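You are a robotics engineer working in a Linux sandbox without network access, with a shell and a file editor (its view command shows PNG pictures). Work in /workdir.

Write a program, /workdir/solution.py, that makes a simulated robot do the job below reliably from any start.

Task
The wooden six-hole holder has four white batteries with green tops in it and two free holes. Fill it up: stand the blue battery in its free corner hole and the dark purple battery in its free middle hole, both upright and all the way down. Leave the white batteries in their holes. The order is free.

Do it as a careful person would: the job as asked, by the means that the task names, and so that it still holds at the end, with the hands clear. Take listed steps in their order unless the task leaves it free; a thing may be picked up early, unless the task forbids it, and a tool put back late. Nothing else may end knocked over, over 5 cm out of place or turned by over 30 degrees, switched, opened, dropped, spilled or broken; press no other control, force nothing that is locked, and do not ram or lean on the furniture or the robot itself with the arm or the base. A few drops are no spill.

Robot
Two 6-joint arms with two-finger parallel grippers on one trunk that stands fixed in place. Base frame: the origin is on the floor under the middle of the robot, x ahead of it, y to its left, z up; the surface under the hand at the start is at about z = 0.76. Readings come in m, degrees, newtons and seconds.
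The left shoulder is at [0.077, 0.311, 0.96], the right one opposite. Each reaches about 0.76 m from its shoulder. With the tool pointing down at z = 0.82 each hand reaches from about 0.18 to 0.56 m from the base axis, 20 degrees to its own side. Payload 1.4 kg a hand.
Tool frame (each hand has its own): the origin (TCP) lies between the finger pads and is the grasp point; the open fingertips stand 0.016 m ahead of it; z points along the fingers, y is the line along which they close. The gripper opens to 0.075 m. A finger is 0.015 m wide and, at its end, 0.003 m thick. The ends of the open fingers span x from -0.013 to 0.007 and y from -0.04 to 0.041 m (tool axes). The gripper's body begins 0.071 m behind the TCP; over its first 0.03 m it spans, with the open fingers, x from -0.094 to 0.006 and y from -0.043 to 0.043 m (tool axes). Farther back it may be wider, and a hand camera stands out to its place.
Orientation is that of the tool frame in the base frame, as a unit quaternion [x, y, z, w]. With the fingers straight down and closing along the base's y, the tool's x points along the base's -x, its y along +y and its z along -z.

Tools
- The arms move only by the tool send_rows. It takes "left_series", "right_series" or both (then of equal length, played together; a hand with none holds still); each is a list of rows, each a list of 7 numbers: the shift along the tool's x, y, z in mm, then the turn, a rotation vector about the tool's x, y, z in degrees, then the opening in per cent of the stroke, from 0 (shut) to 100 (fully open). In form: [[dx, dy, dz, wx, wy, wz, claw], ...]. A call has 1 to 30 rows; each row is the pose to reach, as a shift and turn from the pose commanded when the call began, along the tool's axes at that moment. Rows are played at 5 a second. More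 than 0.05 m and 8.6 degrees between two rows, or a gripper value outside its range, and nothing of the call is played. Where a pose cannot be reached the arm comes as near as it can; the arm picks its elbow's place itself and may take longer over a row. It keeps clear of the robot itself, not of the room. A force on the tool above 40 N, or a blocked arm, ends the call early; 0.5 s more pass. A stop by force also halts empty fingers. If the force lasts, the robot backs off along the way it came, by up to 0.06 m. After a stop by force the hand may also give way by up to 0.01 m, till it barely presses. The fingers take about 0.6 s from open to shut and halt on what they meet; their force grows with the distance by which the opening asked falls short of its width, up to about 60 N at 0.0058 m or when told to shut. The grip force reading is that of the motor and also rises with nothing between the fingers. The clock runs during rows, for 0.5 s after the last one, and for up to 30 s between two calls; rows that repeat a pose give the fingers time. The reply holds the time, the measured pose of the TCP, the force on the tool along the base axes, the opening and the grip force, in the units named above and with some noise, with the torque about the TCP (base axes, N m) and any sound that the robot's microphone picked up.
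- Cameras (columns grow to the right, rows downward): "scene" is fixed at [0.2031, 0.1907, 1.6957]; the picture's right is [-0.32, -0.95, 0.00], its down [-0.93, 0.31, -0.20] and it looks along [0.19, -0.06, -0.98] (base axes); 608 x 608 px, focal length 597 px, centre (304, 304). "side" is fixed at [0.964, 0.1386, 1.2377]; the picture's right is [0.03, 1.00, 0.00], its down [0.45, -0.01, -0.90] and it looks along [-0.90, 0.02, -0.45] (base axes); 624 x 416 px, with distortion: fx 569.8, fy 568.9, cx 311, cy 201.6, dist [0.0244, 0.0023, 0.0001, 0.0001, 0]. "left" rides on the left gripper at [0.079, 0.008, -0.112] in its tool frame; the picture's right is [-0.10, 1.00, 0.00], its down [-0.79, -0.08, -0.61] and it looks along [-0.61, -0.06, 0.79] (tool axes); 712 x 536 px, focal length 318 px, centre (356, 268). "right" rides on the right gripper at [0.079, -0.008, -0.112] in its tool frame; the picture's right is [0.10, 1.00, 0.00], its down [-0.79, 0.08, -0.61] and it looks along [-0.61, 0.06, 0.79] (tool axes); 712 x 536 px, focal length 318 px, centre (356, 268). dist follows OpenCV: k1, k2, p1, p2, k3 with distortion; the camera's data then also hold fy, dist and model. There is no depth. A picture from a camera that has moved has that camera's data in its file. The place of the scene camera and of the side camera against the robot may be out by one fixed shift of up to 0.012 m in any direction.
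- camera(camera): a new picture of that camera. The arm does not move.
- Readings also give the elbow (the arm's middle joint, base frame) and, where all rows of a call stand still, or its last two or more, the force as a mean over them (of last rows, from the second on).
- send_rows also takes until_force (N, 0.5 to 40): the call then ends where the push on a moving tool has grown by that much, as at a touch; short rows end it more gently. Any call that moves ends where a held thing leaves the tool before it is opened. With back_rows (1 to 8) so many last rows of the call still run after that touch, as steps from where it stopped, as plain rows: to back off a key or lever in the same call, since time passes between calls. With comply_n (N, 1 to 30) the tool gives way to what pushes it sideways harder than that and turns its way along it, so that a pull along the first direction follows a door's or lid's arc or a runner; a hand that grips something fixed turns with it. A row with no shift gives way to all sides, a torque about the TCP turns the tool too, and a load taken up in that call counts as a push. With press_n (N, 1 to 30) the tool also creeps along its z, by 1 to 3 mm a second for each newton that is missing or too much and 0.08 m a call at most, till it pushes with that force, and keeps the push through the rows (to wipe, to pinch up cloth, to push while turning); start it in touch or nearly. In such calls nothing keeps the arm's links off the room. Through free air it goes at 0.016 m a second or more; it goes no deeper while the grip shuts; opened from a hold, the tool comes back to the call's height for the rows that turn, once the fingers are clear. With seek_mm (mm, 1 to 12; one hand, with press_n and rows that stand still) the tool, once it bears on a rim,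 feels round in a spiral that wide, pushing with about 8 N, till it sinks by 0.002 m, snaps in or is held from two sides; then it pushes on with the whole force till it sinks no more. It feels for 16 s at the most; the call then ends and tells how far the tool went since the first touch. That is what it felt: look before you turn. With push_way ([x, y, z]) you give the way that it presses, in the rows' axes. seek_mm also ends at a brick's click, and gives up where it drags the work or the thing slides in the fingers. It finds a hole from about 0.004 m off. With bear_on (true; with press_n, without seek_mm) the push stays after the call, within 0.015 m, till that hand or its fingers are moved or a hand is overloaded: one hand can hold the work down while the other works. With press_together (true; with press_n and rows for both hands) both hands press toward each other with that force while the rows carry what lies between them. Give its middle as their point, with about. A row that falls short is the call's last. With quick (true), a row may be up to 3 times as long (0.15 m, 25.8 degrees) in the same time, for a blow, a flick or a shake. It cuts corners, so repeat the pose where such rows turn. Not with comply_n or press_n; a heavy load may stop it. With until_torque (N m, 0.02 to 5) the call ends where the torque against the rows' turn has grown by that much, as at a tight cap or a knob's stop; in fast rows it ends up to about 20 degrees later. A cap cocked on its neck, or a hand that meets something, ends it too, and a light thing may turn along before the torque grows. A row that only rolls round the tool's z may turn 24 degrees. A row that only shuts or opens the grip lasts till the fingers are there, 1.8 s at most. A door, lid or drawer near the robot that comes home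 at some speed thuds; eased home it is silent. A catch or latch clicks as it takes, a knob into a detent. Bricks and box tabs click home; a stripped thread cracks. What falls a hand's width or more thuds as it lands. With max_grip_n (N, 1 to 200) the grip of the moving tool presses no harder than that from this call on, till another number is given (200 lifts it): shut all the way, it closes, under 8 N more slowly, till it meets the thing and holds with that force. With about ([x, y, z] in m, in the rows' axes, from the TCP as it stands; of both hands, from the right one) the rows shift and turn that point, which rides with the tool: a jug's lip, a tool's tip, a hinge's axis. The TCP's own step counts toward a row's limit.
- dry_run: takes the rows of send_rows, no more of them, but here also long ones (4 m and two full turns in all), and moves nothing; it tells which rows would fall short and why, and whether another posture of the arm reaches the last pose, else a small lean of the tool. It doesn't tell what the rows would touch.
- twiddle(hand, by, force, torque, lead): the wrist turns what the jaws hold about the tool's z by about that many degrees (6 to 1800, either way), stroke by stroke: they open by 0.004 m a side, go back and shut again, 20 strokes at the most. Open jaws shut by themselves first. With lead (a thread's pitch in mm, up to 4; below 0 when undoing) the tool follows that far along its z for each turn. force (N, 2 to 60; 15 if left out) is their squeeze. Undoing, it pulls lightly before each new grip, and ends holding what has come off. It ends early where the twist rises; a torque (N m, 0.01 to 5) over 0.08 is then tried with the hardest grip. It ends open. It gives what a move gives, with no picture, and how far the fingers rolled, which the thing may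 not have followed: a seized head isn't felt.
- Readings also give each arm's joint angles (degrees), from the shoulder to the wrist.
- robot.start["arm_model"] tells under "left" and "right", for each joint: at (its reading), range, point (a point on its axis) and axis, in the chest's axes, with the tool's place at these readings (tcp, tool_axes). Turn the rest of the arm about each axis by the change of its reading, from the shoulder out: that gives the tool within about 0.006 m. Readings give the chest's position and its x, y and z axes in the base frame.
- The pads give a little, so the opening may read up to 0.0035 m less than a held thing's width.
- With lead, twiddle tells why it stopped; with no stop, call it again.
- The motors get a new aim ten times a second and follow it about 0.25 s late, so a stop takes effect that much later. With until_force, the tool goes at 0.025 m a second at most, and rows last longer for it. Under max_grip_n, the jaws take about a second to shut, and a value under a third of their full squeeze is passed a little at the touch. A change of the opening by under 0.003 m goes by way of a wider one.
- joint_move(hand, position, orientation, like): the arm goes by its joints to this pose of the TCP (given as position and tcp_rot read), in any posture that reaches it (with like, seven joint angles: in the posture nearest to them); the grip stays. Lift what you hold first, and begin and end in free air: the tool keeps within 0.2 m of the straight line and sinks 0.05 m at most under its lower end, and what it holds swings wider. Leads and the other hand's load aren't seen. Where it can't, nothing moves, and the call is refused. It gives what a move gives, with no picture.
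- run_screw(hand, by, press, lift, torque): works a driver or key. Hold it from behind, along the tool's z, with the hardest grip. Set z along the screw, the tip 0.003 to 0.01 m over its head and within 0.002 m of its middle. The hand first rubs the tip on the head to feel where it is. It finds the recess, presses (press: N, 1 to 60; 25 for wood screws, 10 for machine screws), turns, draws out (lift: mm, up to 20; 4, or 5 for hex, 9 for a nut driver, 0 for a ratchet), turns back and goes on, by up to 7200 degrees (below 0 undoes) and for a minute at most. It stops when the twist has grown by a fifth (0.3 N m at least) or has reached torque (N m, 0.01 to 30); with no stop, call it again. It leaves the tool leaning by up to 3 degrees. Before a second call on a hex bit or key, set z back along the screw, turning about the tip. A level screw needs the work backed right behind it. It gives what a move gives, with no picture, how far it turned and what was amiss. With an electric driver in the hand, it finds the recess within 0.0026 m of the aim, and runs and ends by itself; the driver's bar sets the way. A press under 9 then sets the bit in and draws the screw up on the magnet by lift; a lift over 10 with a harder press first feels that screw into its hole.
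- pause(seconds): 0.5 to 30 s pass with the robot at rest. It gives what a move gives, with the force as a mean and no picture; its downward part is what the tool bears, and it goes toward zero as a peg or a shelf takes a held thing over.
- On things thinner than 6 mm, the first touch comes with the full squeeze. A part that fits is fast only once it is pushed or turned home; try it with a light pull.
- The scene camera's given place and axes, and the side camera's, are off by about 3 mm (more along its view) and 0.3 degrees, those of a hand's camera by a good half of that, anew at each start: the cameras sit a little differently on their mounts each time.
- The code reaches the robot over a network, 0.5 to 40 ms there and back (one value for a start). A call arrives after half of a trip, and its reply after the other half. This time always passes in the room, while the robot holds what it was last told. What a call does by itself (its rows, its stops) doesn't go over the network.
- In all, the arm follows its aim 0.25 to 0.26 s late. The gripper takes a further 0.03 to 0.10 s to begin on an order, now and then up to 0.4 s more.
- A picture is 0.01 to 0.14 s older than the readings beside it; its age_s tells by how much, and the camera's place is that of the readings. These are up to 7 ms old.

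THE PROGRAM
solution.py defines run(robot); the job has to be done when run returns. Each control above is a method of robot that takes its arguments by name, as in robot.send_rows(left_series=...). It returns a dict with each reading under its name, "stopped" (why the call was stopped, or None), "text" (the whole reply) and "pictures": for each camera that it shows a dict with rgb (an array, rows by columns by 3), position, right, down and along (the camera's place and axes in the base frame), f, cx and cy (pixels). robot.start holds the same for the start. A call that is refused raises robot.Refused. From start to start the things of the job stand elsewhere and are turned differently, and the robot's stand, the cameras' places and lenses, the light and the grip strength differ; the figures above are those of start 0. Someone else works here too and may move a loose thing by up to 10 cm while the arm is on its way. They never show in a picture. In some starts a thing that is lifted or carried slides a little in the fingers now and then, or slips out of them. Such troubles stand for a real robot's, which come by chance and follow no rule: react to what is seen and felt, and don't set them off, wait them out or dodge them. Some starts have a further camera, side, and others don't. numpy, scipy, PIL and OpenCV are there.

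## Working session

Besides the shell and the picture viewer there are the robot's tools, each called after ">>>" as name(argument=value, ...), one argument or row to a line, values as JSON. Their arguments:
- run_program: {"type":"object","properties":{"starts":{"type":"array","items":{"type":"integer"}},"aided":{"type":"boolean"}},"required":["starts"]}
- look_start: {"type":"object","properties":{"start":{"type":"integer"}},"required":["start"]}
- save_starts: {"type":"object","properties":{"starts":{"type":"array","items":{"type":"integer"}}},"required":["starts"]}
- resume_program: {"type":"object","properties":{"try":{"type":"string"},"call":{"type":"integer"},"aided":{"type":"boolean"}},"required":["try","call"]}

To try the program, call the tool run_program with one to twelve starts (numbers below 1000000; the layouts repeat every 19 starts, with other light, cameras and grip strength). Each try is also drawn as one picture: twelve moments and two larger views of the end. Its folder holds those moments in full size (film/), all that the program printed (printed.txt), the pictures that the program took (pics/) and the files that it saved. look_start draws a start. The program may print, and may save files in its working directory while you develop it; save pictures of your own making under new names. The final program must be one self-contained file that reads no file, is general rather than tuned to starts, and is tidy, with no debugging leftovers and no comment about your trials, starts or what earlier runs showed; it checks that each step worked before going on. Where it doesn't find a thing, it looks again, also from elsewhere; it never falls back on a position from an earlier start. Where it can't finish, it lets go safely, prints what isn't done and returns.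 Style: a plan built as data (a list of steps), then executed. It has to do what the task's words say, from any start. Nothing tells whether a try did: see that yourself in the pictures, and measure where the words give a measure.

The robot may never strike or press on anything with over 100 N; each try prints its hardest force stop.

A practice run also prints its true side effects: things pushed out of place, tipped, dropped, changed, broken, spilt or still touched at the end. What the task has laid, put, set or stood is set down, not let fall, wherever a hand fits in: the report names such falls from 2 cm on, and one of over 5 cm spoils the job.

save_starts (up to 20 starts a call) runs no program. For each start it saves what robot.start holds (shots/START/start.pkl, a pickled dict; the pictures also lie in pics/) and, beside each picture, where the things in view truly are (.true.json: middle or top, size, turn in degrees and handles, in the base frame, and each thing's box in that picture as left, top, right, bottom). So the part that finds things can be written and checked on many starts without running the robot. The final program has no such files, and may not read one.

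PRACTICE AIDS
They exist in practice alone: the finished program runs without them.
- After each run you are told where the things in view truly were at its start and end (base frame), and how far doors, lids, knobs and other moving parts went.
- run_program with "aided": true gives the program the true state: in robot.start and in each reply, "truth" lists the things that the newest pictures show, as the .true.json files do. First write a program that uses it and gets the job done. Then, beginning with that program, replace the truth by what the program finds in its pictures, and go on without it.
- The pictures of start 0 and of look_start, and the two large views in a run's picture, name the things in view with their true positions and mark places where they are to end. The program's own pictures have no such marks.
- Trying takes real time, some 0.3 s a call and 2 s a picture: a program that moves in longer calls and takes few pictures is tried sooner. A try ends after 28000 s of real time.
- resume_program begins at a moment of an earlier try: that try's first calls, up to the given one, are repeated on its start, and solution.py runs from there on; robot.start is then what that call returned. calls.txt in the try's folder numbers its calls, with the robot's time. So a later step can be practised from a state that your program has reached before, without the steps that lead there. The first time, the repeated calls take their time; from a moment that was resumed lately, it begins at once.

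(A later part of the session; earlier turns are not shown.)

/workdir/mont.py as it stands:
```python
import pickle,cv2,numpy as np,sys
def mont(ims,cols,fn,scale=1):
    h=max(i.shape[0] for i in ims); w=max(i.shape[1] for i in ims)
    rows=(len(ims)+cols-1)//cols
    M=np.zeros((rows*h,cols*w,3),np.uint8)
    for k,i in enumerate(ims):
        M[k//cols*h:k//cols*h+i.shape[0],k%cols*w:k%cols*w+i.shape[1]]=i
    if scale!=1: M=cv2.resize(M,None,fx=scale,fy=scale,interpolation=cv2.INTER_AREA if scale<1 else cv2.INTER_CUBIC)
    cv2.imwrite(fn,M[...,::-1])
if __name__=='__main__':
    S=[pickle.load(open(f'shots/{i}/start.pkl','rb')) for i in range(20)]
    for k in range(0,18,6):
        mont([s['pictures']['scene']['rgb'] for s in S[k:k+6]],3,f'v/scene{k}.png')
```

```bash
cd /workdir; ls; ls src; wc -l src/*; cat src/a_base.py
```

```text
dev.py
e1.py
e2.py
kin.py
lib0.py
mont.py
pics
runs
shots
solution.py
src
start0
summ.py
t1.py
t10.py
t11.py
t12.py
t13.py
t14.py
t2.py
t3.py
t4.py
t5.py
t6.py
t7.py
t8.py
t9.py
v
vis0.py
a_base.py
b_holder.py
c_battery.py
d_arm.py
  223 src/a_base.py
  154 src/b_holder.py
  216 src/c_battery.py
  278 src/d_arm.py
  871 total
"""Stand the blue and the purple battery in the free holes of the wooden holder.

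The arms' readings are too rough for these holes, so the holder is the reference:
each hand camera finds its own pose from the holder's edges, and the free hand
watches from the side while the other one works. Lengths are in m, angles in rad.
"""
import functools
import itertools
from collections import namedtuple

import cv2
import numpy as np
from scipy.spatial.transform import Rotation

MM = 1e-3
DEG = np.pi / 180
UP = np.array([0.0, 0.0, 1.0])
TABLE = 0.76
WORKPLACE = np.array([0.37, 0.0, TABLE])  # the middle of what both hands reach

# An AA battery: a coloured sleeve from its foot on, then a pale band at the plus end.
RADIUS = 7.0 * MM
LENGTH = 48.5 * MM
SLEEVE = {"blue": (2.0 * MM, 40.0 * MM), "purple": (0.0, 39.3 * MM)}
LETTERING = {"blue": 0.1, "purple": 0.01}

# The holder, in a frame on the middle of its top; sizes are half sizes.
HEIGHT = 30 * MM
DEPTH = 27 * MM
BOX = np.array([27.5, 45.0]) * MM
PLATE = np.array([37.5, 55.0]) * MM
HOLE_RADIUS = 7.75 * MM
HOLES = np.array([(x, y, 0) for x in (15, -15) for y in (-30, 0, 30)]) * MM

# A finger in the tool frame, level by level: z, lowest x, highest x, thickness.
FINGER = np.array([(16, -4.5, 6, 3), (0, -18, 7, 6.5), (-20, -37, 7, 13),
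                   (-38, -58, 7, 20), (-52, -94, 7, 23), (-71, -94, 7, 25)]) * MM
STROKE = 75 * MM
FINGERTIP = np.array([5.0, 1.2, 15.0]) * MM

Pose = namedtuple("Pose", "p R")
Battery = namedtuple("Battery", "colour foot axis")


class Setback(Exception):
    """A step has not worked; the job is taken up again with a fresh look."""


# ---------------------------------------------------------------- geometry

def unit(v):
    return v / np.maximum(np.linalg.norm(v, axis=-1, keepdims=True), 1e-12)


def norm(v):
    return np.linalg.norm(v, axis=-1)


def turn(vector):
    return cv2.Rodrigues(np.array(vector, float))[0]


def turn_vector(matrix):
    return cv2.Rodrigues(matrix)[0].ravel()


def turn_onto(a, b):
    """The smallest turn that takes the direction a to the direction b."""
    axis = np.cross(a, b)
    return turn(unit(axis) * np.arctan2(norm(axis), a @ b))


def heading(angle):
    return np.array([np.cos(angle), np.sin(angle), 0.0])


def bearing(v):
    return np.arctan2(v[1], v[0])


def level(v):
    return v * np.array([1.0, 1.0, 0.0])


def to_world(pose, points):
    return points @ pose.R.T + pose.p


def to_local(pose, points):
    return (points - pose.p) @ pose.R


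def raised(pose, height):
    return Pose(pose.p + height * UP, pose.R)


def between(start, goal, pace):
    """Poses on the straight way to a goal, at most pace and 7 degrees apart."""
    shift, swing = goal.p - start.p, turn_vector(goal.R @ start.R.T)
    count = 1 + int(max(norm(shift) / pace, norm(swing) / (7 * DEG)))
    return [Pose(start.p + t * shift, turn(t * swing) @ start.R) for t in np.arange(1, count + 1) / count]


def lever(offset):
    """Carries a small shift and turn over to a point at this offset."""
    return np.block([[np.eye(3), np.cross(np.eye(3), offset).T], [np.zeros((3, 3)), np.eye(3)]])


def tool_axes(yaw, lean):
    """Fingers down, the camera's side toward yaw; a positive lean lifts that side."""
    x = heading(yaw)
    return np.column_stack([x, np.cross(-UP, x), -UP]) @ turn([0, lean, 0])


def along(battery, distance):
    return battery.foot + np.multiply.outer(distance, battery.axis)


def middle(battery):
    return along(battery, LENGTH / 2)


def tilt(battery):
    return np.arccos(np.clip(battery.axis[2], -1, 1))


def robust_step(jacobian, offset, weight, reach, prior, pull):
    """One least-squares step that disregards outliers; gives it and its covariance."""
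    step = np.zeros(jacobian.shape[1])
    for k in range(1, 7):
        rest = (offset - jacobian @ step) / max(0.6, 1.5 * reach * 0.6 ** k)
        w = weight / (1 + rest ** 2) ** 2
        information = jacobian.T @ (jacobian * w[:, None]) + prior
        step = np.linalg.solve(information, jacobian.T @ (w * offset) + prior @ pull)
    return step, np.linalg.inv(information)


# ---------------------------------------------------------------- pictures

def ramp(value, zero, one):
    return np.clip((value - zero) / (one - zero), 0, 1)


def sample(image, uv):
    flat = uv.reshape(-1, 1, 2).astype(np.float32)
    values = cv2.remap(image, flat, None, cv2.INTER_LINEAR, borderMode=cv2.BORDER_REPLICATE)
    return values.reshape(uv.shape[:-1] + image.shape[2:])


def profiles(image, uv, normals, steps):
    return sample(image, uv[:, None] + normals[:, None] * steps[:, None])


def peaks(score, steps):
    """Place and height of each row's peak; the height is 0 for a peak at an end."""
    k = np.clip(score.argmax(1), 1, len(steps) - 2)
    a, b, c = (score[np.arange(len(k)), k + d] for d in (-1, 0, 1))
    fraction = np.clip(0.5 * (a - c) / np.minimum(a - 2 * b + c, -1e-9), -0.5, 0.5)
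    return steps[k] + (steps[1] - steps[0]) * fraction, b * ((b >= a) & (b >= c))


def patches(image, uv, reach):
    """The square patches of an image around the given pixels."""
    margin = [(reach, reach)] * 2 + [(0, 0)] * (image.ndim - 2)
    padded = np.pad(image, margin)
    return (padded[v:v + 2 * reach + 1, u:u + 2 * reach + 1] for u, v in np.rint(uv).astype(int))


class View:
    """A picture with its colour maps and the best known pose of its camera."""

    def __init__(self, picture, pose):
        self.pose = pose
        self.locked = False
        self.f = picture["f"]
        self.centre = np.array([picture["cx"], picture["cy"]]) - 0.5
        rgb = np.asarray(picture["rgb"], np.float32)
        self.linear = cv2.GaussianBlur((rgb / 255) ** 2.2, (0, 0), 0.7)
        self.free = np.ones(rgb.shape[:2], np.uint8)

        # The table's wood sets the white balance and the exposure.
        r, g, b = np.moveaxis(np.log(cv2.GaussianBlur(rgb, (0, 0), 0.8) + 2), 2, 0)
        red, blue = r - g, b - g
        table = (red > 0.35) & (blue < -0.7) & (g > 3.2)
        cast = 0.0
        if table.sum() > 2000:
            cast = 0.7 * np.clip(np.median(red[table]) - 0.57, -0.1, 0.1)
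            red, blue = red - cast, blue + cast
            g = g - np.log(np.clip(np.exp(np.median(g[table])), 40, 80) / 58)
        self.white = np.exp(2.2 * np.array([0.07 + cast, 0, -0.06 - cast]))
        light = np.exp(g) / 58
        magenta = red + blue
        bluish = ramp(blue - red, 0.05, 0.3) * ramp(blue, 0.04, 0.17) * ramp(light, 0.2, 0.35)
        self.maps = {
            "blue": cv2.morphologyEx(bluish, cv2.MORPH_CLOSE, np.ones((7, 7))),
            "purple": (ramp(magenta, 0.06, 0.2) * ramp(blue, -0.5, -0.3) * ramp(red, 0.1, 0.22)
                       * ramp(red, 0.95, 0.75) * ramp(light, 0.2, 0.33) * ramp(light, 1.5, 1.15)),
            "green": ramp(-red, 0.0, 0.15) * ramp(-blue, 0.08, 0.2) * ramp(light, 0.25, 0.4),
            "pale": ramp(red, 0.55, 0.4) * ramp(blue, -0.8, -0.55) * ramp(light, 0.6, 1.0),
            "board": ramp(red, 0.52, 0.45) * ramp(red, 0.0, 0.05) * ramp(blue, -0.08, -0.13),
        }

    def project(self, points, pose=None):
        local = to_local(pose or self.pose, points)
        return local[..., :2] / np.maximum(local[..., 2:], 1e-3) * self.f + self.centre

    def ray(self, uv):
        return unit(self.pose.R @ np.append((np.asarray(uv) - self.centre) / self.f, 1))

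    def on_level(self, uv, z):
        ray = self.ray(uv)
        return self.pose.p + ray * (z - self.pose.p[2]) / min(ray[2], -1e-3)

    def pixel_size(self, point):
        return max(to_local(self.pose, point)[2], 0.02) / self.f

    def shows(self, uv):
        """Which pixels lie in the picture and are not covered by a gripper."""
        rows, columns = self.free.shape
        inside = ((uv > 3) & (uv < (columns - 4, rows - 4))).all(-1)
        return inside & (sample(self.free, uv) > 0)
```

```bash
cd /workdir; cat src/b_holder.py
```

```text
# ---------------------------------------------------------------- the holder

def holder_edges():
    """Points on the holder's edges, and at each the way from the light to the dark side."""
    edges = []

    def side(axis, sign, at, low, high, z, spacing):
        count = int((high - low - 2) / spacing)
        for t in low + 1 + (np.arange(count) + 0.5) * (high - low - 2) / count:
            edges.append((sign * at, t, z, sign, 0, 0) if axis == 0 else (t, sign * at, z, 0, sign, 0))

    tabs = ([(-42, -33)] + [(y - 3, y + 3) for y in range(-24, 25, 12)] + [(33, 42)],
            [(-24.5, -21)] + [(x - 3, x + 3) for x in (-12, 0, 12)] + [(21, 24.5)])
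    for axis, sign in itertools.product((0, 1), (-1, 1)):
        rim = BOX[axis] / MM
        side(axis, sign, PLATE[axis] / MM, -PLATE[1 - axis] / MM, PLATE[1 - axis] / MM, -DEPTH / MM, 4)
        for low, high in tabs[axis]:
            side(axis, sign, rim - 3, low, high, 0, 1.3)
        for k, t in enumerate(np.ravel(tabs[axis])[1:-1]):
            at, way = sign * (rim - 1.5), 1 if k % 2 else -1
            edges.append((at, t, 0, 0, way, 0) if axis == 0 else (t, at, 0, way, 0, 0))
    for hole, angle in itertools.product(HOLES, np.arange(24) * 15 * DEG):
        edges.append((*(hole + HOLE_RADIUS * heading(angle)) / MM, *-heading(angle)))
    edges = np.array(edges, float)
    return edges[:, :3] * MM, edges[:, 3:]


EDGES, DARKWARD = holder_edges()


def behind_batteries(points, eye, batteries):
    """Which points have one of the batteries between them and the eye."""
    hidden = np.zeros(len(points), bool)
    sight = unit(eye - points)
    for battery in batteries:
        offset = along(battery, np.linspace(3 * MM, LENGTH - 3 * MM, 10))[:, None] - points
        ahead = (offset * sight).sum(-1)
        hidden |= ((norm(offset - ahead[..., None] * sight) < RADIUS + 1.7 * MM) & (ahead > -6 * MM)).any(0)
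    return hidden


def behind_box(points, eye, holder):
    """Which points below the holder's top have its box between them and the eye."""
    points, eye = to_local(holder, points), to_local(holder, eye)
    way = points + np.linspace(0, 0.15, 40)[:, None, None] * unit(eye - points)
    inside = (abs(way[..., :2]) < BOX + 2.5 * MM).all(-1) & (way[..., 2] < 0)
    return inside.any(0) & (points[:, 2] < -0.5 * MM)


def seen_edges(view, camera, holder, batteries):
    """The holder's edge points that a camera sees, with their pixels and normals."""
    points, ways = to_world(holder, EDGES), DARKWARD @ holder.R.T
    uv = view.project(points, camera)
    normals = unit(view.project(points + 1e-4 * np.cross(ways, UP), camera) - uv)[:, ::-1] * (1, -1)
    normals *= np.sign(((view.project(points + 1e-4 * ways, camera) - uv) * normals).sum(1))[:, None]
    seen = (view.shows(uv) & ~behind_batteries(points, camera.p, batteries)
            & ~behind_box(points, camera.p, holder))
    return points[seen], uv[seen], normals[seen]


def fit_camera(view, camera, holder, batteries):
    """Fit a camera's pose to the holder's edges: share that match, pose, covariance."""
    grey = view.linear[..., 1:].mean(2)
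    prior = np.diag(np.array([0.01] * 3 + [0.05] * 3 + [0.15]) ** -2.0)
    first = camera
    for reach in (5, 4, 3, 2.5, 2, 2):
        points, uv, normals = seen_edges(view, camera, holder, batteries)
        if len(points) < 55:
            return 0.0, camera, None
        steps = np.arange(-reach, reach + 0.1, 0.5)
        offset, drop = peaks(profiles(grey, uv, normals, steps - 1)
                             - profiles(grey, uv, normals, steps + 1), steps)
        lit = uv + normals * (offset[:, None] - 1.5)
        valid = (drop > 0.22 * sample(grey, lit)) & (sample(view.maps["board"], lit) > 0.5)
        moved = [Pose(camera.p + d[:3], turn(d[3:]) @ camera.R) for d in 1e-5 * np.eye(6)]
        slopes = [((view.project(points, pose) - uv) * normals).sum(1) / 1e-5 for pose in moved]
        jacobian = np.column_stack(slopes + [np.ones(len(uv))])
        pull = np.r_[np.zeros(3), turn_vector(first.R @ camera.R.T), 0]
        step, covariance = robust_step(jacobian, offset, valid / 0.5 ** 2, reach, prior, pull)
        camera = Pose(camera.p + step[:3], turn(step[3:6]) @ camera.R)
    matches = (valid & (abs(offset - jacobian @ step) < 0.7)).sum()
    return matches / max(len(uv), 90), camera, 4 * covariance[:6, :6]


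def lock_on(view, guesses, reach):
    """Look for the holder within so many pixels of each guess (its pose, its batteries).

    Gives the best guess and the camera's pose and covariance against it, or None.
    """
    grey = cv2.GaussianBlur(np.log(view.linear[..., 1:].mean(2) + 0.004), (0, 0), 0.9)
    fall = -np.dstack(np.gradient(grey)[::-1])
    fall *= (cv2.dilate(view.maps["board"], np.ones((5, 5))) / (norm(fall) + 0.08))[..., None]
    trials = []
    for (holder, batteries), scale in itertools.product(guesses, (0.92, 0.96, 1.0, 1.04, 1.08)):
        camera = Pose(holder.p + scale * (view.pose.p - holder.p), view.pose.R)
        _, uv, normals = seen_edges(view, camera, holder, batteries)
        if len(uv) < 40:
            continue
        score = sum(patch @ n for patch, n in zip(patches(fall, uv, reach), normals.astype(np.float32)))
        shift = np.array(cv2.minMaxLoc(score)[3]) - reach
        slide = camera.R[:, :2] @ shift * scale * view.pixel_size(holder.p)
        trials.append((score.max(), Pose(camera.p - slide, camera.R), holder, batteries))
    best_share, best = 0.55, None
    for _, camera, holder, batteries in sorted(trials, key=lambda t: -t[0])[:5]:
        share, camera, covariance = fit_camera(view, camera, holder, batteries)
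        if 0.3 < share < 0.75:
            share, camera, covariance = fit_camera(view, camera, holder, batteries)
        if share > best_share and norm(turn_vector(camera.R @ view.pose.R.T)) < 15 * DEG:
            best_share, best = share, (holder, camera, covariance)
        if best_share > 0.75:
            break
    return best


def seated(holder, hole, colour="white"):
    return Battery(colour, to_world(holder, HOLES[hole]) - DEPTH * UP, UP)


def find_holder(view):
    """Search a whole picture for the holder; gives its pose and its white batteries' holes."""
    green = (view.maps["green"] > 0.5).astype(np.uint8)
    _, _, stats, centres = cv2.connectedComponentsWithStats(cv2.dilate(green, np.ones((3, 3))))
    tops = []
    for area, uv in zip(stats[1:, cv2.CC_STAT_AREA], centres[1:]):
        top = view.on_level(uv, TABLE + LENGTH)
        if norm(top - view.pose.p) < 0.6 and 8 * MM < np.sqrt(area) * view.pixel_size(top) < 36 * MM:
            tops.append(top)
    groups = {tuple(k for k, other in enumerate(tops) if norm(other - top) < 0.085) for top in tops}
    for group in sorted(groups, key=len, reverse=True)[:3]:
        centre = level(np.mean([tops[k] for k in group], 0)) + (TABLE + HEIGHT) * UP
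        poses = [Pose(centre, turn(yaw * UP)) for yaw in np.arange(-90, 90, 6) * DEG]
        guesses = [(pose, [seated(pose, k) for k in range(6)]) for pose in poses]
        found = lock_on(view, guesses, min(60, int(0.03 / view.pixel_size(centre))))
        if found is None:
            continue
        holder, camera, _ = found
        for pose in (holder, Pose(centre, turn(np.pi * UP) @ holder.R)):
            rims = np.array([6 * MM * heading(a) for a in np.arange(12) * 30 * DEG])
            rims = to_world(pose, HOLES[:, None] + rims) + (LENGTH - DEPTH - 2 * MM) * UP
            greenness = sample(view.maps["green"], view.project(rims, camera)).mean(1)
            order = np.argsort(-greenness)
            whites = sorted(order[:4])
            if 4 in whites and 1 not in whites and greenness[order[3]] > greenness[order[4]] + 0.1:
                return carried_over(pose, camera, view.pose), whites
    return None


def carried_over(holder, fitted, believed):
    """Where the holder stands if a camera fitted against it is really at the believed pose."""
    spot = to_world(believed, to_local(fitted, holder.p))
    yaw = bearing(believed.R @ fitted.R.T @ holder.R[:, 0])
    return Pose(level(spot) + (TABLE + HEIGHT) * UP, turn(yaw * UP))
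```

```bash
cd /workdir; cat src/c_battery.py
```

```text
# ---------------------------------------------------------------- the batteries

# Parts of an outline: sleeve against background, sleeve against band, band against background.
SIDE, SEAM, BAND = range(3)


def outline(battery, eye):
    """A battery's outline as an eye sees it: points, tangents, outward ways and parts."""
    height = (eye - battery.foot) @ battery.axis
    toward = eye - along(battery, height)
    limit = np.arccos(min(RADIUS / max(norm(toward), 1e-6), 0.95))
    front = unit(toward)
    across = np.cross(battery.axis, front)
    low, high = SLEEVE[battery.colour]
    pieces = []

    def line(angle, start, end, count, part):
        out = np.cos(angle) * front + np.sin(angle) * across
        pieces.append((along(battery, np.linspace(start, end, count)) + RADIUS * out, battery.axis, out, part))

    def arc(distance, sign, far, part):
        angles = np.linspace(-0.8, 0.8, 14)[:, None] * limit + np.pi * far
        out = np.cos(angles) * front + np.sin(angles) * across
        pieces.append((along(battery, distance) + RADIUS * out, np.cross(battery.axis, out),
                       sign * battery.axis, part))

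    for angle in (-limit, limit):
        line(angle, low + MM, high - 2.5 * MM, 24, SIDE)
        line(angle, high + 2 * MM, LENGTH - MM, 5, BAND)
    arc(0, -1, height < 0, BAND if low else SIDE)
    if low:
        arc(low, -1, False, SEAM)
    arc(high, 1, False, SEAM)
    arc(LENGTH, 1, height > LENGTH, BAND)
    columns = [np.vstack([np.broadcast_to(piece[k], piece[0].shape) for piece in pieces]) for k in range(3)]
    return (*columns, np.concatenate([np.full(len(piece[0]), piece[3]) for piece in pieces]))


def seen_outline(view, battery, scenery):
    """The points of the outline that a view shows, with their pixels, normals and parts."""
    points, tangents, ways, parts = outline(battery, view.pose.p)
    uv = view.project(points)
    normals = unit(view.project(points + 1e-4 * tangents) - uv)[:, ::-1] * (1, -1)
    normals *= np.sign(((view.project(points + 1e-4 * ways) - uv) * normals).sum(1))[:, None]
    seen = view.shows(uv) & ~scenery.hides(points, view.pose.p)
    return points[seen], uv[seen], normals[seen], parts[seen]


def surface_colour(view, battery, start, end, colour, scenery):
    """How much a stretch of a battery has of a colour, and the share of it that is seen."""
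    toward = view.pose.p - battery.foot
    front = unit(toward - (toward @ battery.axis) * battery.axis)
    ring = [np.cos(a) * front + np.sin(a) * np.cross(battery.axis, front) for a in np.linspace(-0.9, 0.9, 7)]
    points = (along(battery, np.linspace(start, end, 12))[:, None] + RADIUS * np.array(ring)).reshape(-1, 3)
    uv = view.project(points)
    seen = view.shows(uv) & ~scenery.hides(points, view.pose.p)
    return (sample(view.maps[colour], uv) * seen).sum() / max(seen.sum(), 8), seen.mean()


def likeness(view, battery, scenery):
    """How well a view shows this battery in this pose, from 0 to about 1."""
    low, high = SLEEVE[battery.colour]
    _, uv, normals, _ = seen_outline(view, battery, scenery)
    inside, share = surface_colour(view, battery, low + 2 * MM, high - 2 * MM, battery.colour, scenery)
    if len(uv) < 12 or share < 0.12:
        return 0.0
    band, band_share = surface_colour(view, battery, high + 2 * MM, LENGTH - MM, "pale", scenery)
    gap = 1.5 + 1.5 * MM / view.pixel_size(battery.foot)
    around = sample(view.maps[battery.colour], uv + gap * normals).mean()
    return (inside - 2 * around) * (0.5 + 0.5 * (band if band_share > 0.2 else 0.5))


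def edge_offsets(view, colour, uv, normals, parts, reach):
    """How far along each normal the battery's outline lies, and whether that edge is clear."""
    steps = np.arange(-reach, reach + 0.1, 0.5)

    def mean_at(image, shifts):
        return np.mean([profiles(image, uv, normals, steps + shift) for shift in shifts], 0)

    coloured = view.maps[colour]
    if reach > 5:
        fall = mean_at(coloured, (-3, -2, -1)) - mean_at(coloured, (1, 2, 3, 5))
        offset, height = peaks(fall * (1 - 0.3 * (steps / reach) ** 2), steps)
        return offset, (height > 0.25) & (parts != BAND)

    inward = -np.arange(2.0, 7.0)
    pixels, is_sleeve = profiles(view.linear, uv, normals, inward), profiles(coloured, uv, normals, inward) > 0.5
    if is_sleeve.sum() < 5:
        return np.zeros(len(uv)), np.zeros(len(uv), bool)
    nearby = profiles(view.linear, uv, normals, np.arange(-3.0, 4.0))
    lightest = nearby[np.arange(len(uv)), nearby[..., 2].argmax(1)]
    inner = np.where((parts == BAND)[:, None], nearby[:, 1:3].mean(1), np.percentile(pixels[is_sleeve], 40, axis=0))
    outer = profiles(view.linear, uv, normals, reach + np.array([0.5, 1.5])).mean(1)
    outer = np.where((parts == SEAM)[:, None], lightest, outer)

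    # Weigh the colour channels so that shading, shadows and white lettering count little.
    spread = np.eye(3) * (0.035 * (inner + outer).mean(1) + 0.002)[:, None, None] ** 2
    for change in (0.3 * inner * (parts != SEAM)[:, None], 0.1 * outer * (parts != SEAM)[:, None],
                   np.outer(parts == SIDE, LETTERING[colour] * view.white)):
        spread = spread + change[:, :, None] * change[:, None]
    weights = np.linalg.solve(spread, (inner - outer)[..., None])[..., 0]
    contrast = (weights * (inner - outer)).sum(1) + 1e-9
    fall = ((mean_at(view.linear, (-1,)) - mean_at(view.linear, (1,))) * weights[:, None]).sum(2)
    offset, height = peaks(fall / contrast[:, None], steps)
    is_band = sample(view.maps["pale"], uv + (offset[:, None] - 1.5) * normals) > 0.5
    return offset, (height > 0.25) & (contrast > 3) & np.where(parts == BAND, is_band, is_sleeve.any(1))


def fit_battery(views, battery, beliefs, scenery, reach=12):
    """Fit a battery's pose to its outline in the views; gives it and the share of edges that match.

    beliefs(battery) gives what else is known of the pose, as errors in standard deviations.
    """
    prior = np.diag(np.array([0.01] * 3 + [0.2] * 2 + [0.2]) ** -2.0)
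    for pixels in (reach, max(0.6 * reach, 6), 6, 4, 3, 2.5, 2, 2):
        centre = middle(battery)
        basis = np.zeros((5, 6))
        basis[:3, :3] = np.eye(3)
        basis[3:, 3:] = np.linalg.svd(battery.axis[None])[2][1:]

        def moved(step, points):
            change = step @ basis
            return (points - centre) @ turn(change[3:]).T + centre + change[:3]

        def changed(step):
            foot, top = moved(step, along(battery, np.array([0.0, 1.0])))
            return Battery(battery.colour, foot, top - foot)

        rows, offsets, valids = [], [], []
        for view in views:
            points, uv, normals, parts = seen_outline(view, battery, scenery)
            if len(uv) == 0:
                continue
            offset, valid = edge_offsets(view, battery.colour, uv, normals, parts, pixels)
            slopes = [((view.project(moved(d, points)) - uv) * normals).sum(1) / 1e-5 for d in 1e-5 * np.eye(5)]
            rows.append(np.column_stack(slopes + [np.ones(len(uv))]))
            offsets.append(offset)
            valids.append(valid)
        if sum(valid.sum() for valid in valids) < 10:
            return battery, 0.0
        jacobian, offset, valid = np.vstack(rows), np.concatenate(offsets), np.concatenate(valids)
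        doubt = beliefs(battery)
        slopes = np.column_stack([(beliefs(changed(d)) - doubt) / 1e-5 for d in 1e-5 * np.eye(5)] + [0 * doubt])
        information = prior + slopes.T @ slopes
        pull = np.linalg.solve(information, -slopes.T @ doubt)
        step, _ = robust_step(jacobian, offset, valid / (0.45 * pixels) ** 2, pixels, information, pull)
        battery = changed(step[:5])
    return battery, (valid & (abs(offset - jacobian @ step) < 1)).mean()


def on_table(standing, slack):
    """The belief that a battery stands or lies on the table, within slack in height."""
    def beliefs(battery):
        if standing:
            return np.r_[battery.foot[2] - TABLE, 0.1 * battery.axis[:2]] / slack
        return np.array([middle(battery)[2] - TABLE - RADIUS, 0.06 * battery.axis[2]]) / slack
    return beliefs


def near(guess, slack, angle):
    """The belief that a battery is about where a guess has it."""
    return lambda battery: np.r_[(middle(battery) - middle(guess)) / slack, (battery.axis - guess.axis) / angle]


def spots(view, colour):
    """The pixels in the middle of each patch of a colour that could be a battery."""
    mask = (view.maps[colour] > 0.5).astype(np.uint8) * view.free
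    mask = cv2.morphologyEx(mask, cv2.MORPH_CLOSE, np.ones((3, 3)))
    mask = cv2.morphologyEx(mask, cv2.MORPH_OPEN, np.ones((4, 4)))
    mask = cv2.morphologyEx(mask, cv2.MORPH_CLOSE, np.ones((7, 7)))
    _, _, stats, centres = cv2.connectedComponentsWithStats(mask)
    found = []
    for area, uv in zip(stats[1:, cv2.CC_STAT_AREA], centres[1:]):
        spot = view.on_level(uv, TABLE + 2 * RADIUS)
        size = np.sqrt(area) * view.pixel_size(spot)
        if norm(spot - view.pose.p) < 0.6 and 6 * MM < size < 45 * MM:
            found.append((abs(size - 22 * MM), uv))
    return [uv for _, uv in sorted(found, key=lambda f: f[0])[:8]]


def find_battery(view, colour, scenery, slack):
    """Poses on the table in which a view may show the battery, with their likeness; best first."""
    found = []
    for uv in spots(view, colour):
        guesses = []
        for axis in [UP] + [heading(a) for a in np.arange(24) * 15 * DEG]:
            half = np.mean(SLEEVE[colour])
            centre = view.on_level(uv, TABLE + max(half * axis[2], RADIUS))
            guesses.append(Battery(colour, centre - half * axis, axis))
        lying = sorted(guesses[1:], key=lambda guess: -likeness(view, guess, scenery))
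        for guess in guesses[:1] + lying[:2]:
            if likeness(view, guess, scenery) > 0.03:
                battery, share = fit_battery([view], guess, on_table(guess is guesses[0], slack), scenery)
                found.append((likeness(view, battery, scenery) * np.sqrt(share), battery))
    return sorted(found, key=lambda f: -f[0])


class Scenery:
    """The holder and the batteries in it."""

    def __init__(self, holder, whites):
        self.holder = holder
        self.filled = dict.fromkeys(whites, "white")
        free = [k for k in range(len(HOLES)) if k not in whites]
        self.holes = {"corner" if HOLES[k, 1] else "middle": k for k in free}

    def batteries(self):
        return [seated(self.holder, hole, colour) for hole, colour in self.filled.items()]

    def mouth(self, name):
        return to_world(self.holder, HOLES[self.holes[name]])

    def hides(self, points, eye):
        return behind_batteries(points, eye, self.batteries()) | behind_box(points, eye, self.holder)
```

```bash
cd /workdir; cat src/d_arm.py; cat dev.py; cat t14.py
```

```text
# ---------------------------------------------------------------- the arms

def finger_slice(z, opening, sign, spacing=1.0):
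    """Points on the inner and the outer face of a finger at one level."""
    low, high, thickness = (np.interp(-z, -FINGER[:, 0], FINGER[:, k]) for k in (1, 2, 3))
    return [(x, sign * (opening / 2 + y), z)
            for x in np.linspace(low, high, 2 + int((high - low) / spacing)) for y in (0, thickness)]


@functools.lru_cache(maxsize=None)
def gripper_points(opening):
    """Points on the fingers, the body, the wrist and the camera, in the tool frame."""
    points = []
    for z, sign in itertools.product(np.array([16, 12, 8, 4, 0, -5, -10, -17, -25, -33, -42, -52, -71]) * MM, (-1, 1)):
        points += finger_slice(z, opening, sign, 5 * MM - 0.1 * z)
    points += itertools.product(np.linspace(-0.094, 0.006, 5), (-0.045, 0, 0.045), (-0.071, -0.1))
    ball = unit(np.array([d for d in itertools.product((-1, 0, 1), repeat=3) if any(d)], float))
    return np.vstack([points, (0.086, 0, -0.121) + ball * (0.018, 0.026, 0.018), (-0.044, 0, -0.165) + 0.065 * ball])


def cover_gripper(view, tool, opening, margin):
    """Mark the pixels of a view that a gripper covers, with a margin in pixels."""
    solids = [finger_slice(upper, opening, sign) + finger_slice(lower, opening, sign)
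              for upper, lower in zip(FINGER[:-1, 0], FINGER[1:, 0]) for sign in (-1, 1)]
    solids.append(list(itertools.product((-0.094, 0.006), (-0.045, 0.045), (-0.06, -0.13))))
    for solid in solids:
        points = to_world(tool, np.array(solid))
        if to_local(view.pose, points)[:, 2].min() > 0.02:
            hull = cv2.convexHull(np.rint(view.project(points)).astype(np.int32))
            cv2.fillConvexPoly(view.free, hull, 0)
            cv2.polylines(view.free, [hull], True, 0, 2 * margin)


def mount_error(picture, mount, opening):
    """How far a hand camera sits off its given place, told by the fingertips; None if unclear."""
    view = View(picture, mount)
    rows, values = [], []
    for sign in (-1, 1):
        tip = (FINGERTIP + (0, opening / 2, 0)) * (1, sign, 1)
        grid = view.project(tip) + np.dstack(np.meshgrid(np.arange(-16, 16, 0.25), np.arange(-14, 22, 0.25)))
        red = sample(view.linear[..., 0], grid)
        dark, lit = np.percentile(red, 4), np.percentile(red[:40], 20)
        _, labels = cv2.connectedComponents((red < (dark + lit) / 2).astype(np.uint8))
        finger = grid[(labels == labels[-1, red[-1].argmin()]) & (labels > 0)]
        if lit < 3 * dark or len(finger) == 0:
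            return None
        end = finger[finger[:, 1] < finger[:, 1].min() + 5]
        if np.ptp(end[:, 0]) > 11 or end[:, 1].min() < grid[4, 0, 1]:
            return None
        ray = view.ray(end.mean(0))
        rows.append(np.eye(3) - np.outer(ray, ray))
        values.append(rows[-1] @ (tip - mount.p))
    error, rest = np.linalg.lstsq(np.vstack(rows), np.concatenate(values), rcond=None)[:2]
    return error if norm(error) < 9 * MM and rest[0] < MM ** 2 else None


def given_pose(picture):
    axes = np.column_stack([picture["right"], picture["down"], picture["along"]])
    return Pose(np.array(picture["position"], float), Rotation.from_matrix(axes).as_matrix())


class Chain:
    """The kinematics of one arm."""

    def __init__(self, start, hand):
        model = {key: np.array(value, float) for key, value in start["arm_model"][hand].items()}
        chest = Pose(np.array(start["chest position"]), np.array(start["chest axes"]).T)
        self.used = norm(model["axis"]) > 0.5
        self.zero = model["at"][self.used] * DEG
        self.low, self.high = model["range"][self.used].T * DEG
        self.points = to_world(chest, model["point"][self.used])
        self.axes = unit(model["axis"][self.used] @ chest.R.T)
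        self.tool = Pose(to_world(chest, model["tcp"]),
                         Rotation.from_matrix(chest.R @ model["tool_axes"].T).as_matrix())

    def forward(self, angles):
        """The tool's pose, its Jacobian and the joints' places."""
        shift, R = np.zeros(3), np.eye(3)
        points, axes = np.zeros((2, len(angles), 3))
        for k, angle in enumerate(angles - self.zero):
            points[k], axes[k] = R @ self.points[k] + shift, R @ self.axes[k]
            R = R @ turn(angle * self.axes[k])
            shift = points[k] - R @ self.points[k]
        tool = Pose(R @ self.tool.p + shift, R @ self.tool.R)
        return tool, np.vstack([np.cross(axes, tool.p - points).T, axes.T]), points

    def inverse(self, pose):
        """Joint angles that reach a pose, or None."""
        angles = self.zero.copy()
        outward = [bearing(p - self.points[0]) for p in (pose.p, self.tool.p)]
        angles[0] += (outward[0] - outward[1]) * self.axes[0, 2]
        across = self.forward(angles)[0].R[:, 1]
        angles[-1] += (bearing(pose.R[:, 1]) - bearing(across)) * self.axes[-1, 2]
        angles[-1] = (angles[-1] + np.pi) % (2 * np.pi) - np.pi
        for _ in range(20):
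            angles = np.clip(angles, self.low, self.high)
            tool, jacobian, _ = self.forward(angles)
            error = np.r_[pose.p - tool.p, turn_vector(pose.R @ tool.R.T)]
            if norm(error) < 2e-4:
                return angles
            step = np.linalg.solve(jacobian.T @ jacobian + 1e-5 * np.eye(6), jacobian.T @ error)
            angles = angles + step * min(1, 0.5 / abs(step).max())
        return None

    def strain(self, angles):
        """A cost that grows near the joints' limits and with a stretched elbow."""
        if angles is None:
            return np.inf
        room = np.minimum(angles - self.low, self.high - angles)
        if room.min() < 2.5 * DEG or room[2] < 18 * DEG:
            return np.inf
        return 2 * (ramp(room, 15 * DEG, 0) ** 2).sum() + 4 * ramp(room[2], 80 * DEG, 0) ** 2 + 0.1 * angles[-1] ** 2


Sighting = namedtuple("Sighting", "angles read basis camera covariance")


class Arm:
    """One arm. Its poses are true ones: the readings, corrected by its sightings of the holder."""

    JOINT_ERRORS = np.array([1.5, 2.2, 3.0, 4.0, 2.2, 1.5]) * DEG
    FRAME_ERRORS = np.array([15 * MM, 15 * MM, 4 * MM, 0, 0, 2 * DEG])
    POSTURE_ERRORS = np.repeat([5 * MM, 0.9 * DEG], 3)
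    PLAY = np.repeat([0.8 * MM, 0.2 * DEG], 3)

    def __init__(self, robot, hand):
        self.robot, self.hand = robot, hand
        self.chain = Chain(robot.start, hand)
        self.sightings, self.gains = [], None
        self.mount_errors = []
        self.opening = STROKE
        self.held = None
        self.note(robot.start)
        picture = robot.start["pictures"].get(hand) or robot.camera(camera=hand)["pictures"][hand]
        camera = given_pose(picture)
        self.mount = self.given_mount = Pose(to_local(self.read, camera.p), self.read.R.T @ camera.R)
        self.calibrate(picture)

    def note(self, reply):
        self.read = Pose(np.array(reply[self.hand + "_position"]),
                         Rotation.from_quat(reply[self.hand + "_tcp_rot"]).as_matrix())
        self.angles = np.array(reply[self.hand + "_joint angles"])[self.chain.used] * DEG
        self.width = reply[self.hand + "_width"]
        self.force = np.array(reply[self.hand + "_contact_force"])

    def calibrate(self, picture):
        error = mount_error(picture, self.given_mount, self.width) if self.width > 0.9 * STROKE else None
        if error is not None:
            self.mount_errors.append(error)
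            self.mount = Pose(self.given_mount.p + np.median(self.mount_errors, 0), self.given_mount.R)

    def error_basis(self, angles):
        """How the unknown offsets of the joints and of the holder's frame move the tool."""
        tool, jacobian, _ = self.chain.forward(angles)
        return np.hstack([jacobian * self.JOINT_ERRORS, lever(tool.p - WORKPLACE) * self.FRAME_ERRORS])

    def covariance_with(self, angles, basis, moment):
        """Covariance of the reading error at some posture and moment with that at each sighting."""
        apart = norm(np.array([s.angles for s in self.sightings]) - angles)[:, None, None] / 0.35
        age = abs(np.arange(len(self.sightings)) - moment)[:, None, None]
        return np.hstack(basis @ np.array([s.basis.T for s in self.sightings])
                         + (1 + apart) * np.exp(-apart) * np.diag(self.POSTURE_ERRORS ** 2)
                         + np.exp(-age / 3) * np.diag(self.PLAY ** 2))

    def learn(self, camera, covariance):
        """Take in a measured camera pose; the reading error is a Gaussian process over postures."""
        self.sightings.append(Sighting(self.angles, self.read, self.error_basis(self.angles), camera, covariance))
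        del self.sightings[:-80]
        matrix = np.vstack([self.covariance_with(s.angles, s.basis, k) for k, s in enumerate(self.sightings)])
        errors = []
        for k, sighting in enumerate(self.sightings):
            tool = self.tool_for(sighting.camera)
            errors += [tool.p - sighting.read.p, turn_vector(tool.R @ sighting.read.R.T)]
            carry = lever(tool.p - sighting.camera.p)
            matrix[6 * k:6 * k + 6, 6 * k:6 * k + 6] += carry @ sighting.covariance @ carry.T
        self.gains = np.linalg.solve(matrix, np.concatenate(errors))

    def error_at(self, angles):
        if not self.sightings:
            return np.zeros(6)
        return self.covariance_with(angles, self.error_basis(angles), len(self.sightings) - 1) @ self.gains

    def doubt(self):
        """How far off this hand may believe things to be, in its present posture."""
        apart = min((norm(s.angles - self.angles) for s in self.sightings), default=None)
        return 0.07 if apart is None else min(0.008 + 0.06 * apart, 0.04)

    @property
    def pose(self):
        error = self.error_at(self.angles)
        return Pose(self.read.p + error[:3], turn(error[3:]) @ self.read.R)

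    def camera_for(self, tool):
        return Pose(to_world(tool, self.mount.p), tool.R @ self.mount.R)

    def tool_for(self, camera):
        R = camera.R @ self.mount.R.T
        return Pose(camera.p - R @ self.mount.p, R)

    def aim_for(self, pose):
        """The reading at which the tool truly has a pose, and the joint angles (None if out of reach)."""
        angles = self.angles
        for _ in range(2):
            error = self.error_at(angles)
            aim = Pose(pose.p - error[:3], turn(-error[3:]) @ pose.R)
            angles = self.chain.inverse(aim)
            if angles is None:
                break
        return aim, angles

    def strain(self, pose):
        return self.chain.strain(self.aim_for(pose)[1])

    def bulk(self, pose):
        """Points on the gripper and around the arm's links for a tool pose."""
        angles = self.aim_for(pose)[1]
        joints = self.chain.forward(self.angles if angles is None else angles)[2]
        links = np.linspace(joints[1:4], joints[2:5], 7).reshape(-1, 1, 3)
        links = links + 0.04 * np.vstack([np.eye(3), -np.eye(3)])
        return np.vstack([to_world(pose, gripper_points(0.4 * STROKE)[::2]), links.reshape(-1, 3)])

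    def battery(self):
        """Where the held battery is."""
        pose = self.pose
        return Battery(self.held.colour, to_world(pose, self.held.foot), pose.R @ self.held.axis)

    def play(self, aims, **options):
        """Go through these readings, one to a row; gives why the arm stopped early, or None."""
        for first in range(0, len(aims), 30):
            rows = [[*map(float, to_local(self.read, aim.p) / MM),
                     *map(float, turn_vector(self.read.R.T @ aim.R) / DEG), 100 * self.opening / STROKE]
                    for aim in aims[first:first + 30]]
            reply = self.robot.send_rows(**{self.hand + "_series": rows}, **options)
            self.note(reply)
            if reply["stopped"]:
                return reply["stopped"]
        return None

    def set_opening(self, opening, **options):
        self.opening = opening
        self.play([self.read] * 2, **options)

    def move(self, pose, pace=15 * MM, **options):
        """Go straight to a pose, by at most pace to a row."""
        return self.play(between(self.read, self.aim_for(pose)[0], pace), **options)

    def settle(self, pose, tolerance, tries=5):
        """Work off what the soft joints have left undone."""
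        for _ in range(tries):
            if norm((pose.p - self.pose.p) * (1, 1, 0.5)) < tolerance:
                break
            self.move(pose)

    def route(self, goal, floor):
        """Poses up, across and down to a goal; on the way across nothing hangs below floor."""
        start, angles = self.pose, self.aim_for(goal)[1]
        if angles is None:
            raise Setback(f"the {self.hand} hand cannot reach its goal")
        points = gripper_points(self.opening)
        if self.held is not None:
            points = np.vstack([points, along(self.held, np.array([0, LENGTH]))])
        count = 2 + int(max(norm(goal.p - start.p) / 0.08, norm(angles - self.angles) / (20 * DEG)))
        poses = []
        for k, t in enumerate(np.linspace(0, 1, count)):
            midway = self.angles + t * (angles - self.angles)
            R = turn(self.error_at(midway)[3:]) @ self.chain.forward(midway)[0].R
            pose = Pose(start.p + t * (goal.p - start.p), goal.R if k == count - 1 else R)
            poses.append(raised(pose, max(0, floor - to_world(pose, points)[:, 2].min())))
        return poses + [goal]

    def follow(self, poses, pace):
        aims = [self.read] + [self.aim_for(pose)[0] for pose in poses]
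        legs = [(a, b) for a, b in zip(aims, aims[1:]) if norm(a.p - b.p) + norm(turn_vector(a.R.T @ b.R)) > 2 * MM]
        stopped = self.play([aim for a, b in legs for aim in between(a, b, pace)] + aims[-1:])
        if stopped:
            raise Setback(f"the {self.hand} arm stopped: {stopped}")


import glob,pickle,time,sys
for f in sorted(glob.glob('/workdir/src/[a-y]_*.py')): exec(compile(open(f).read(),f,'exec'))
from mont import mont
np.set_printoptions(suppress=True,linewidth=200)
def campose(p): return Pose(np.array(p['position']),Rotation.from_matrix(np.column_stack([p['right'],p['down'],p['along']])).as_matrix())
from dev import *
class Rb: pass
for hand in ('left','right'):
    E=[]
    for i in range(20):
        r=Rb(); r.start=pickle.load(open(f'shots/{i}/start.pkl','rb')); a=Arm(r,hand)
        if a.mount_errors: E.append(a.mount_errors[0]@a.mount.R/MM)
    print(hand,len(E),np.mean(E,0).round(2),np.std(E,0).round(2),a.given_mount.p.round(4))
for run in ['004_start1','004_start4','004_start13']:
  r=Rb(); r.start=pickle.load(open(f'shots/{run[9:]}/start.pkl','rb'))
  for hand in ('left','right'):
    a=Arm(r,hand)
    for l in pickle.load(open(f'runs/{run}/log.pkl','rb')):
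        if l['cam']==hand: a.calibrate(l['pic'])
    E=np.array(a.mount_errors)@a.mount.R/MM; print(run,hand,len(E),np.mean(E,0).round(2),np.std(E,0).round(2))
t=time.time(); print([y for y in range(0,360,15) if a.chain.inverse(Pose(np.array([.338,-.035,.82]),tool_axes(y*DEG,0))) is not None],time.time()-t)
print([y for y in range(0,360,15) if a.chain.inverse(Pose(np.array([.338,-.035,.82]),tool_axes(y*DEG,-55*DEG))) is not None])
print([y for y in range(0,360,15) if a.chain.inverse(Pose(np.array([.338,-.035,.82]),tool_axes(y*DEG,35*DEG))) is not None])
```

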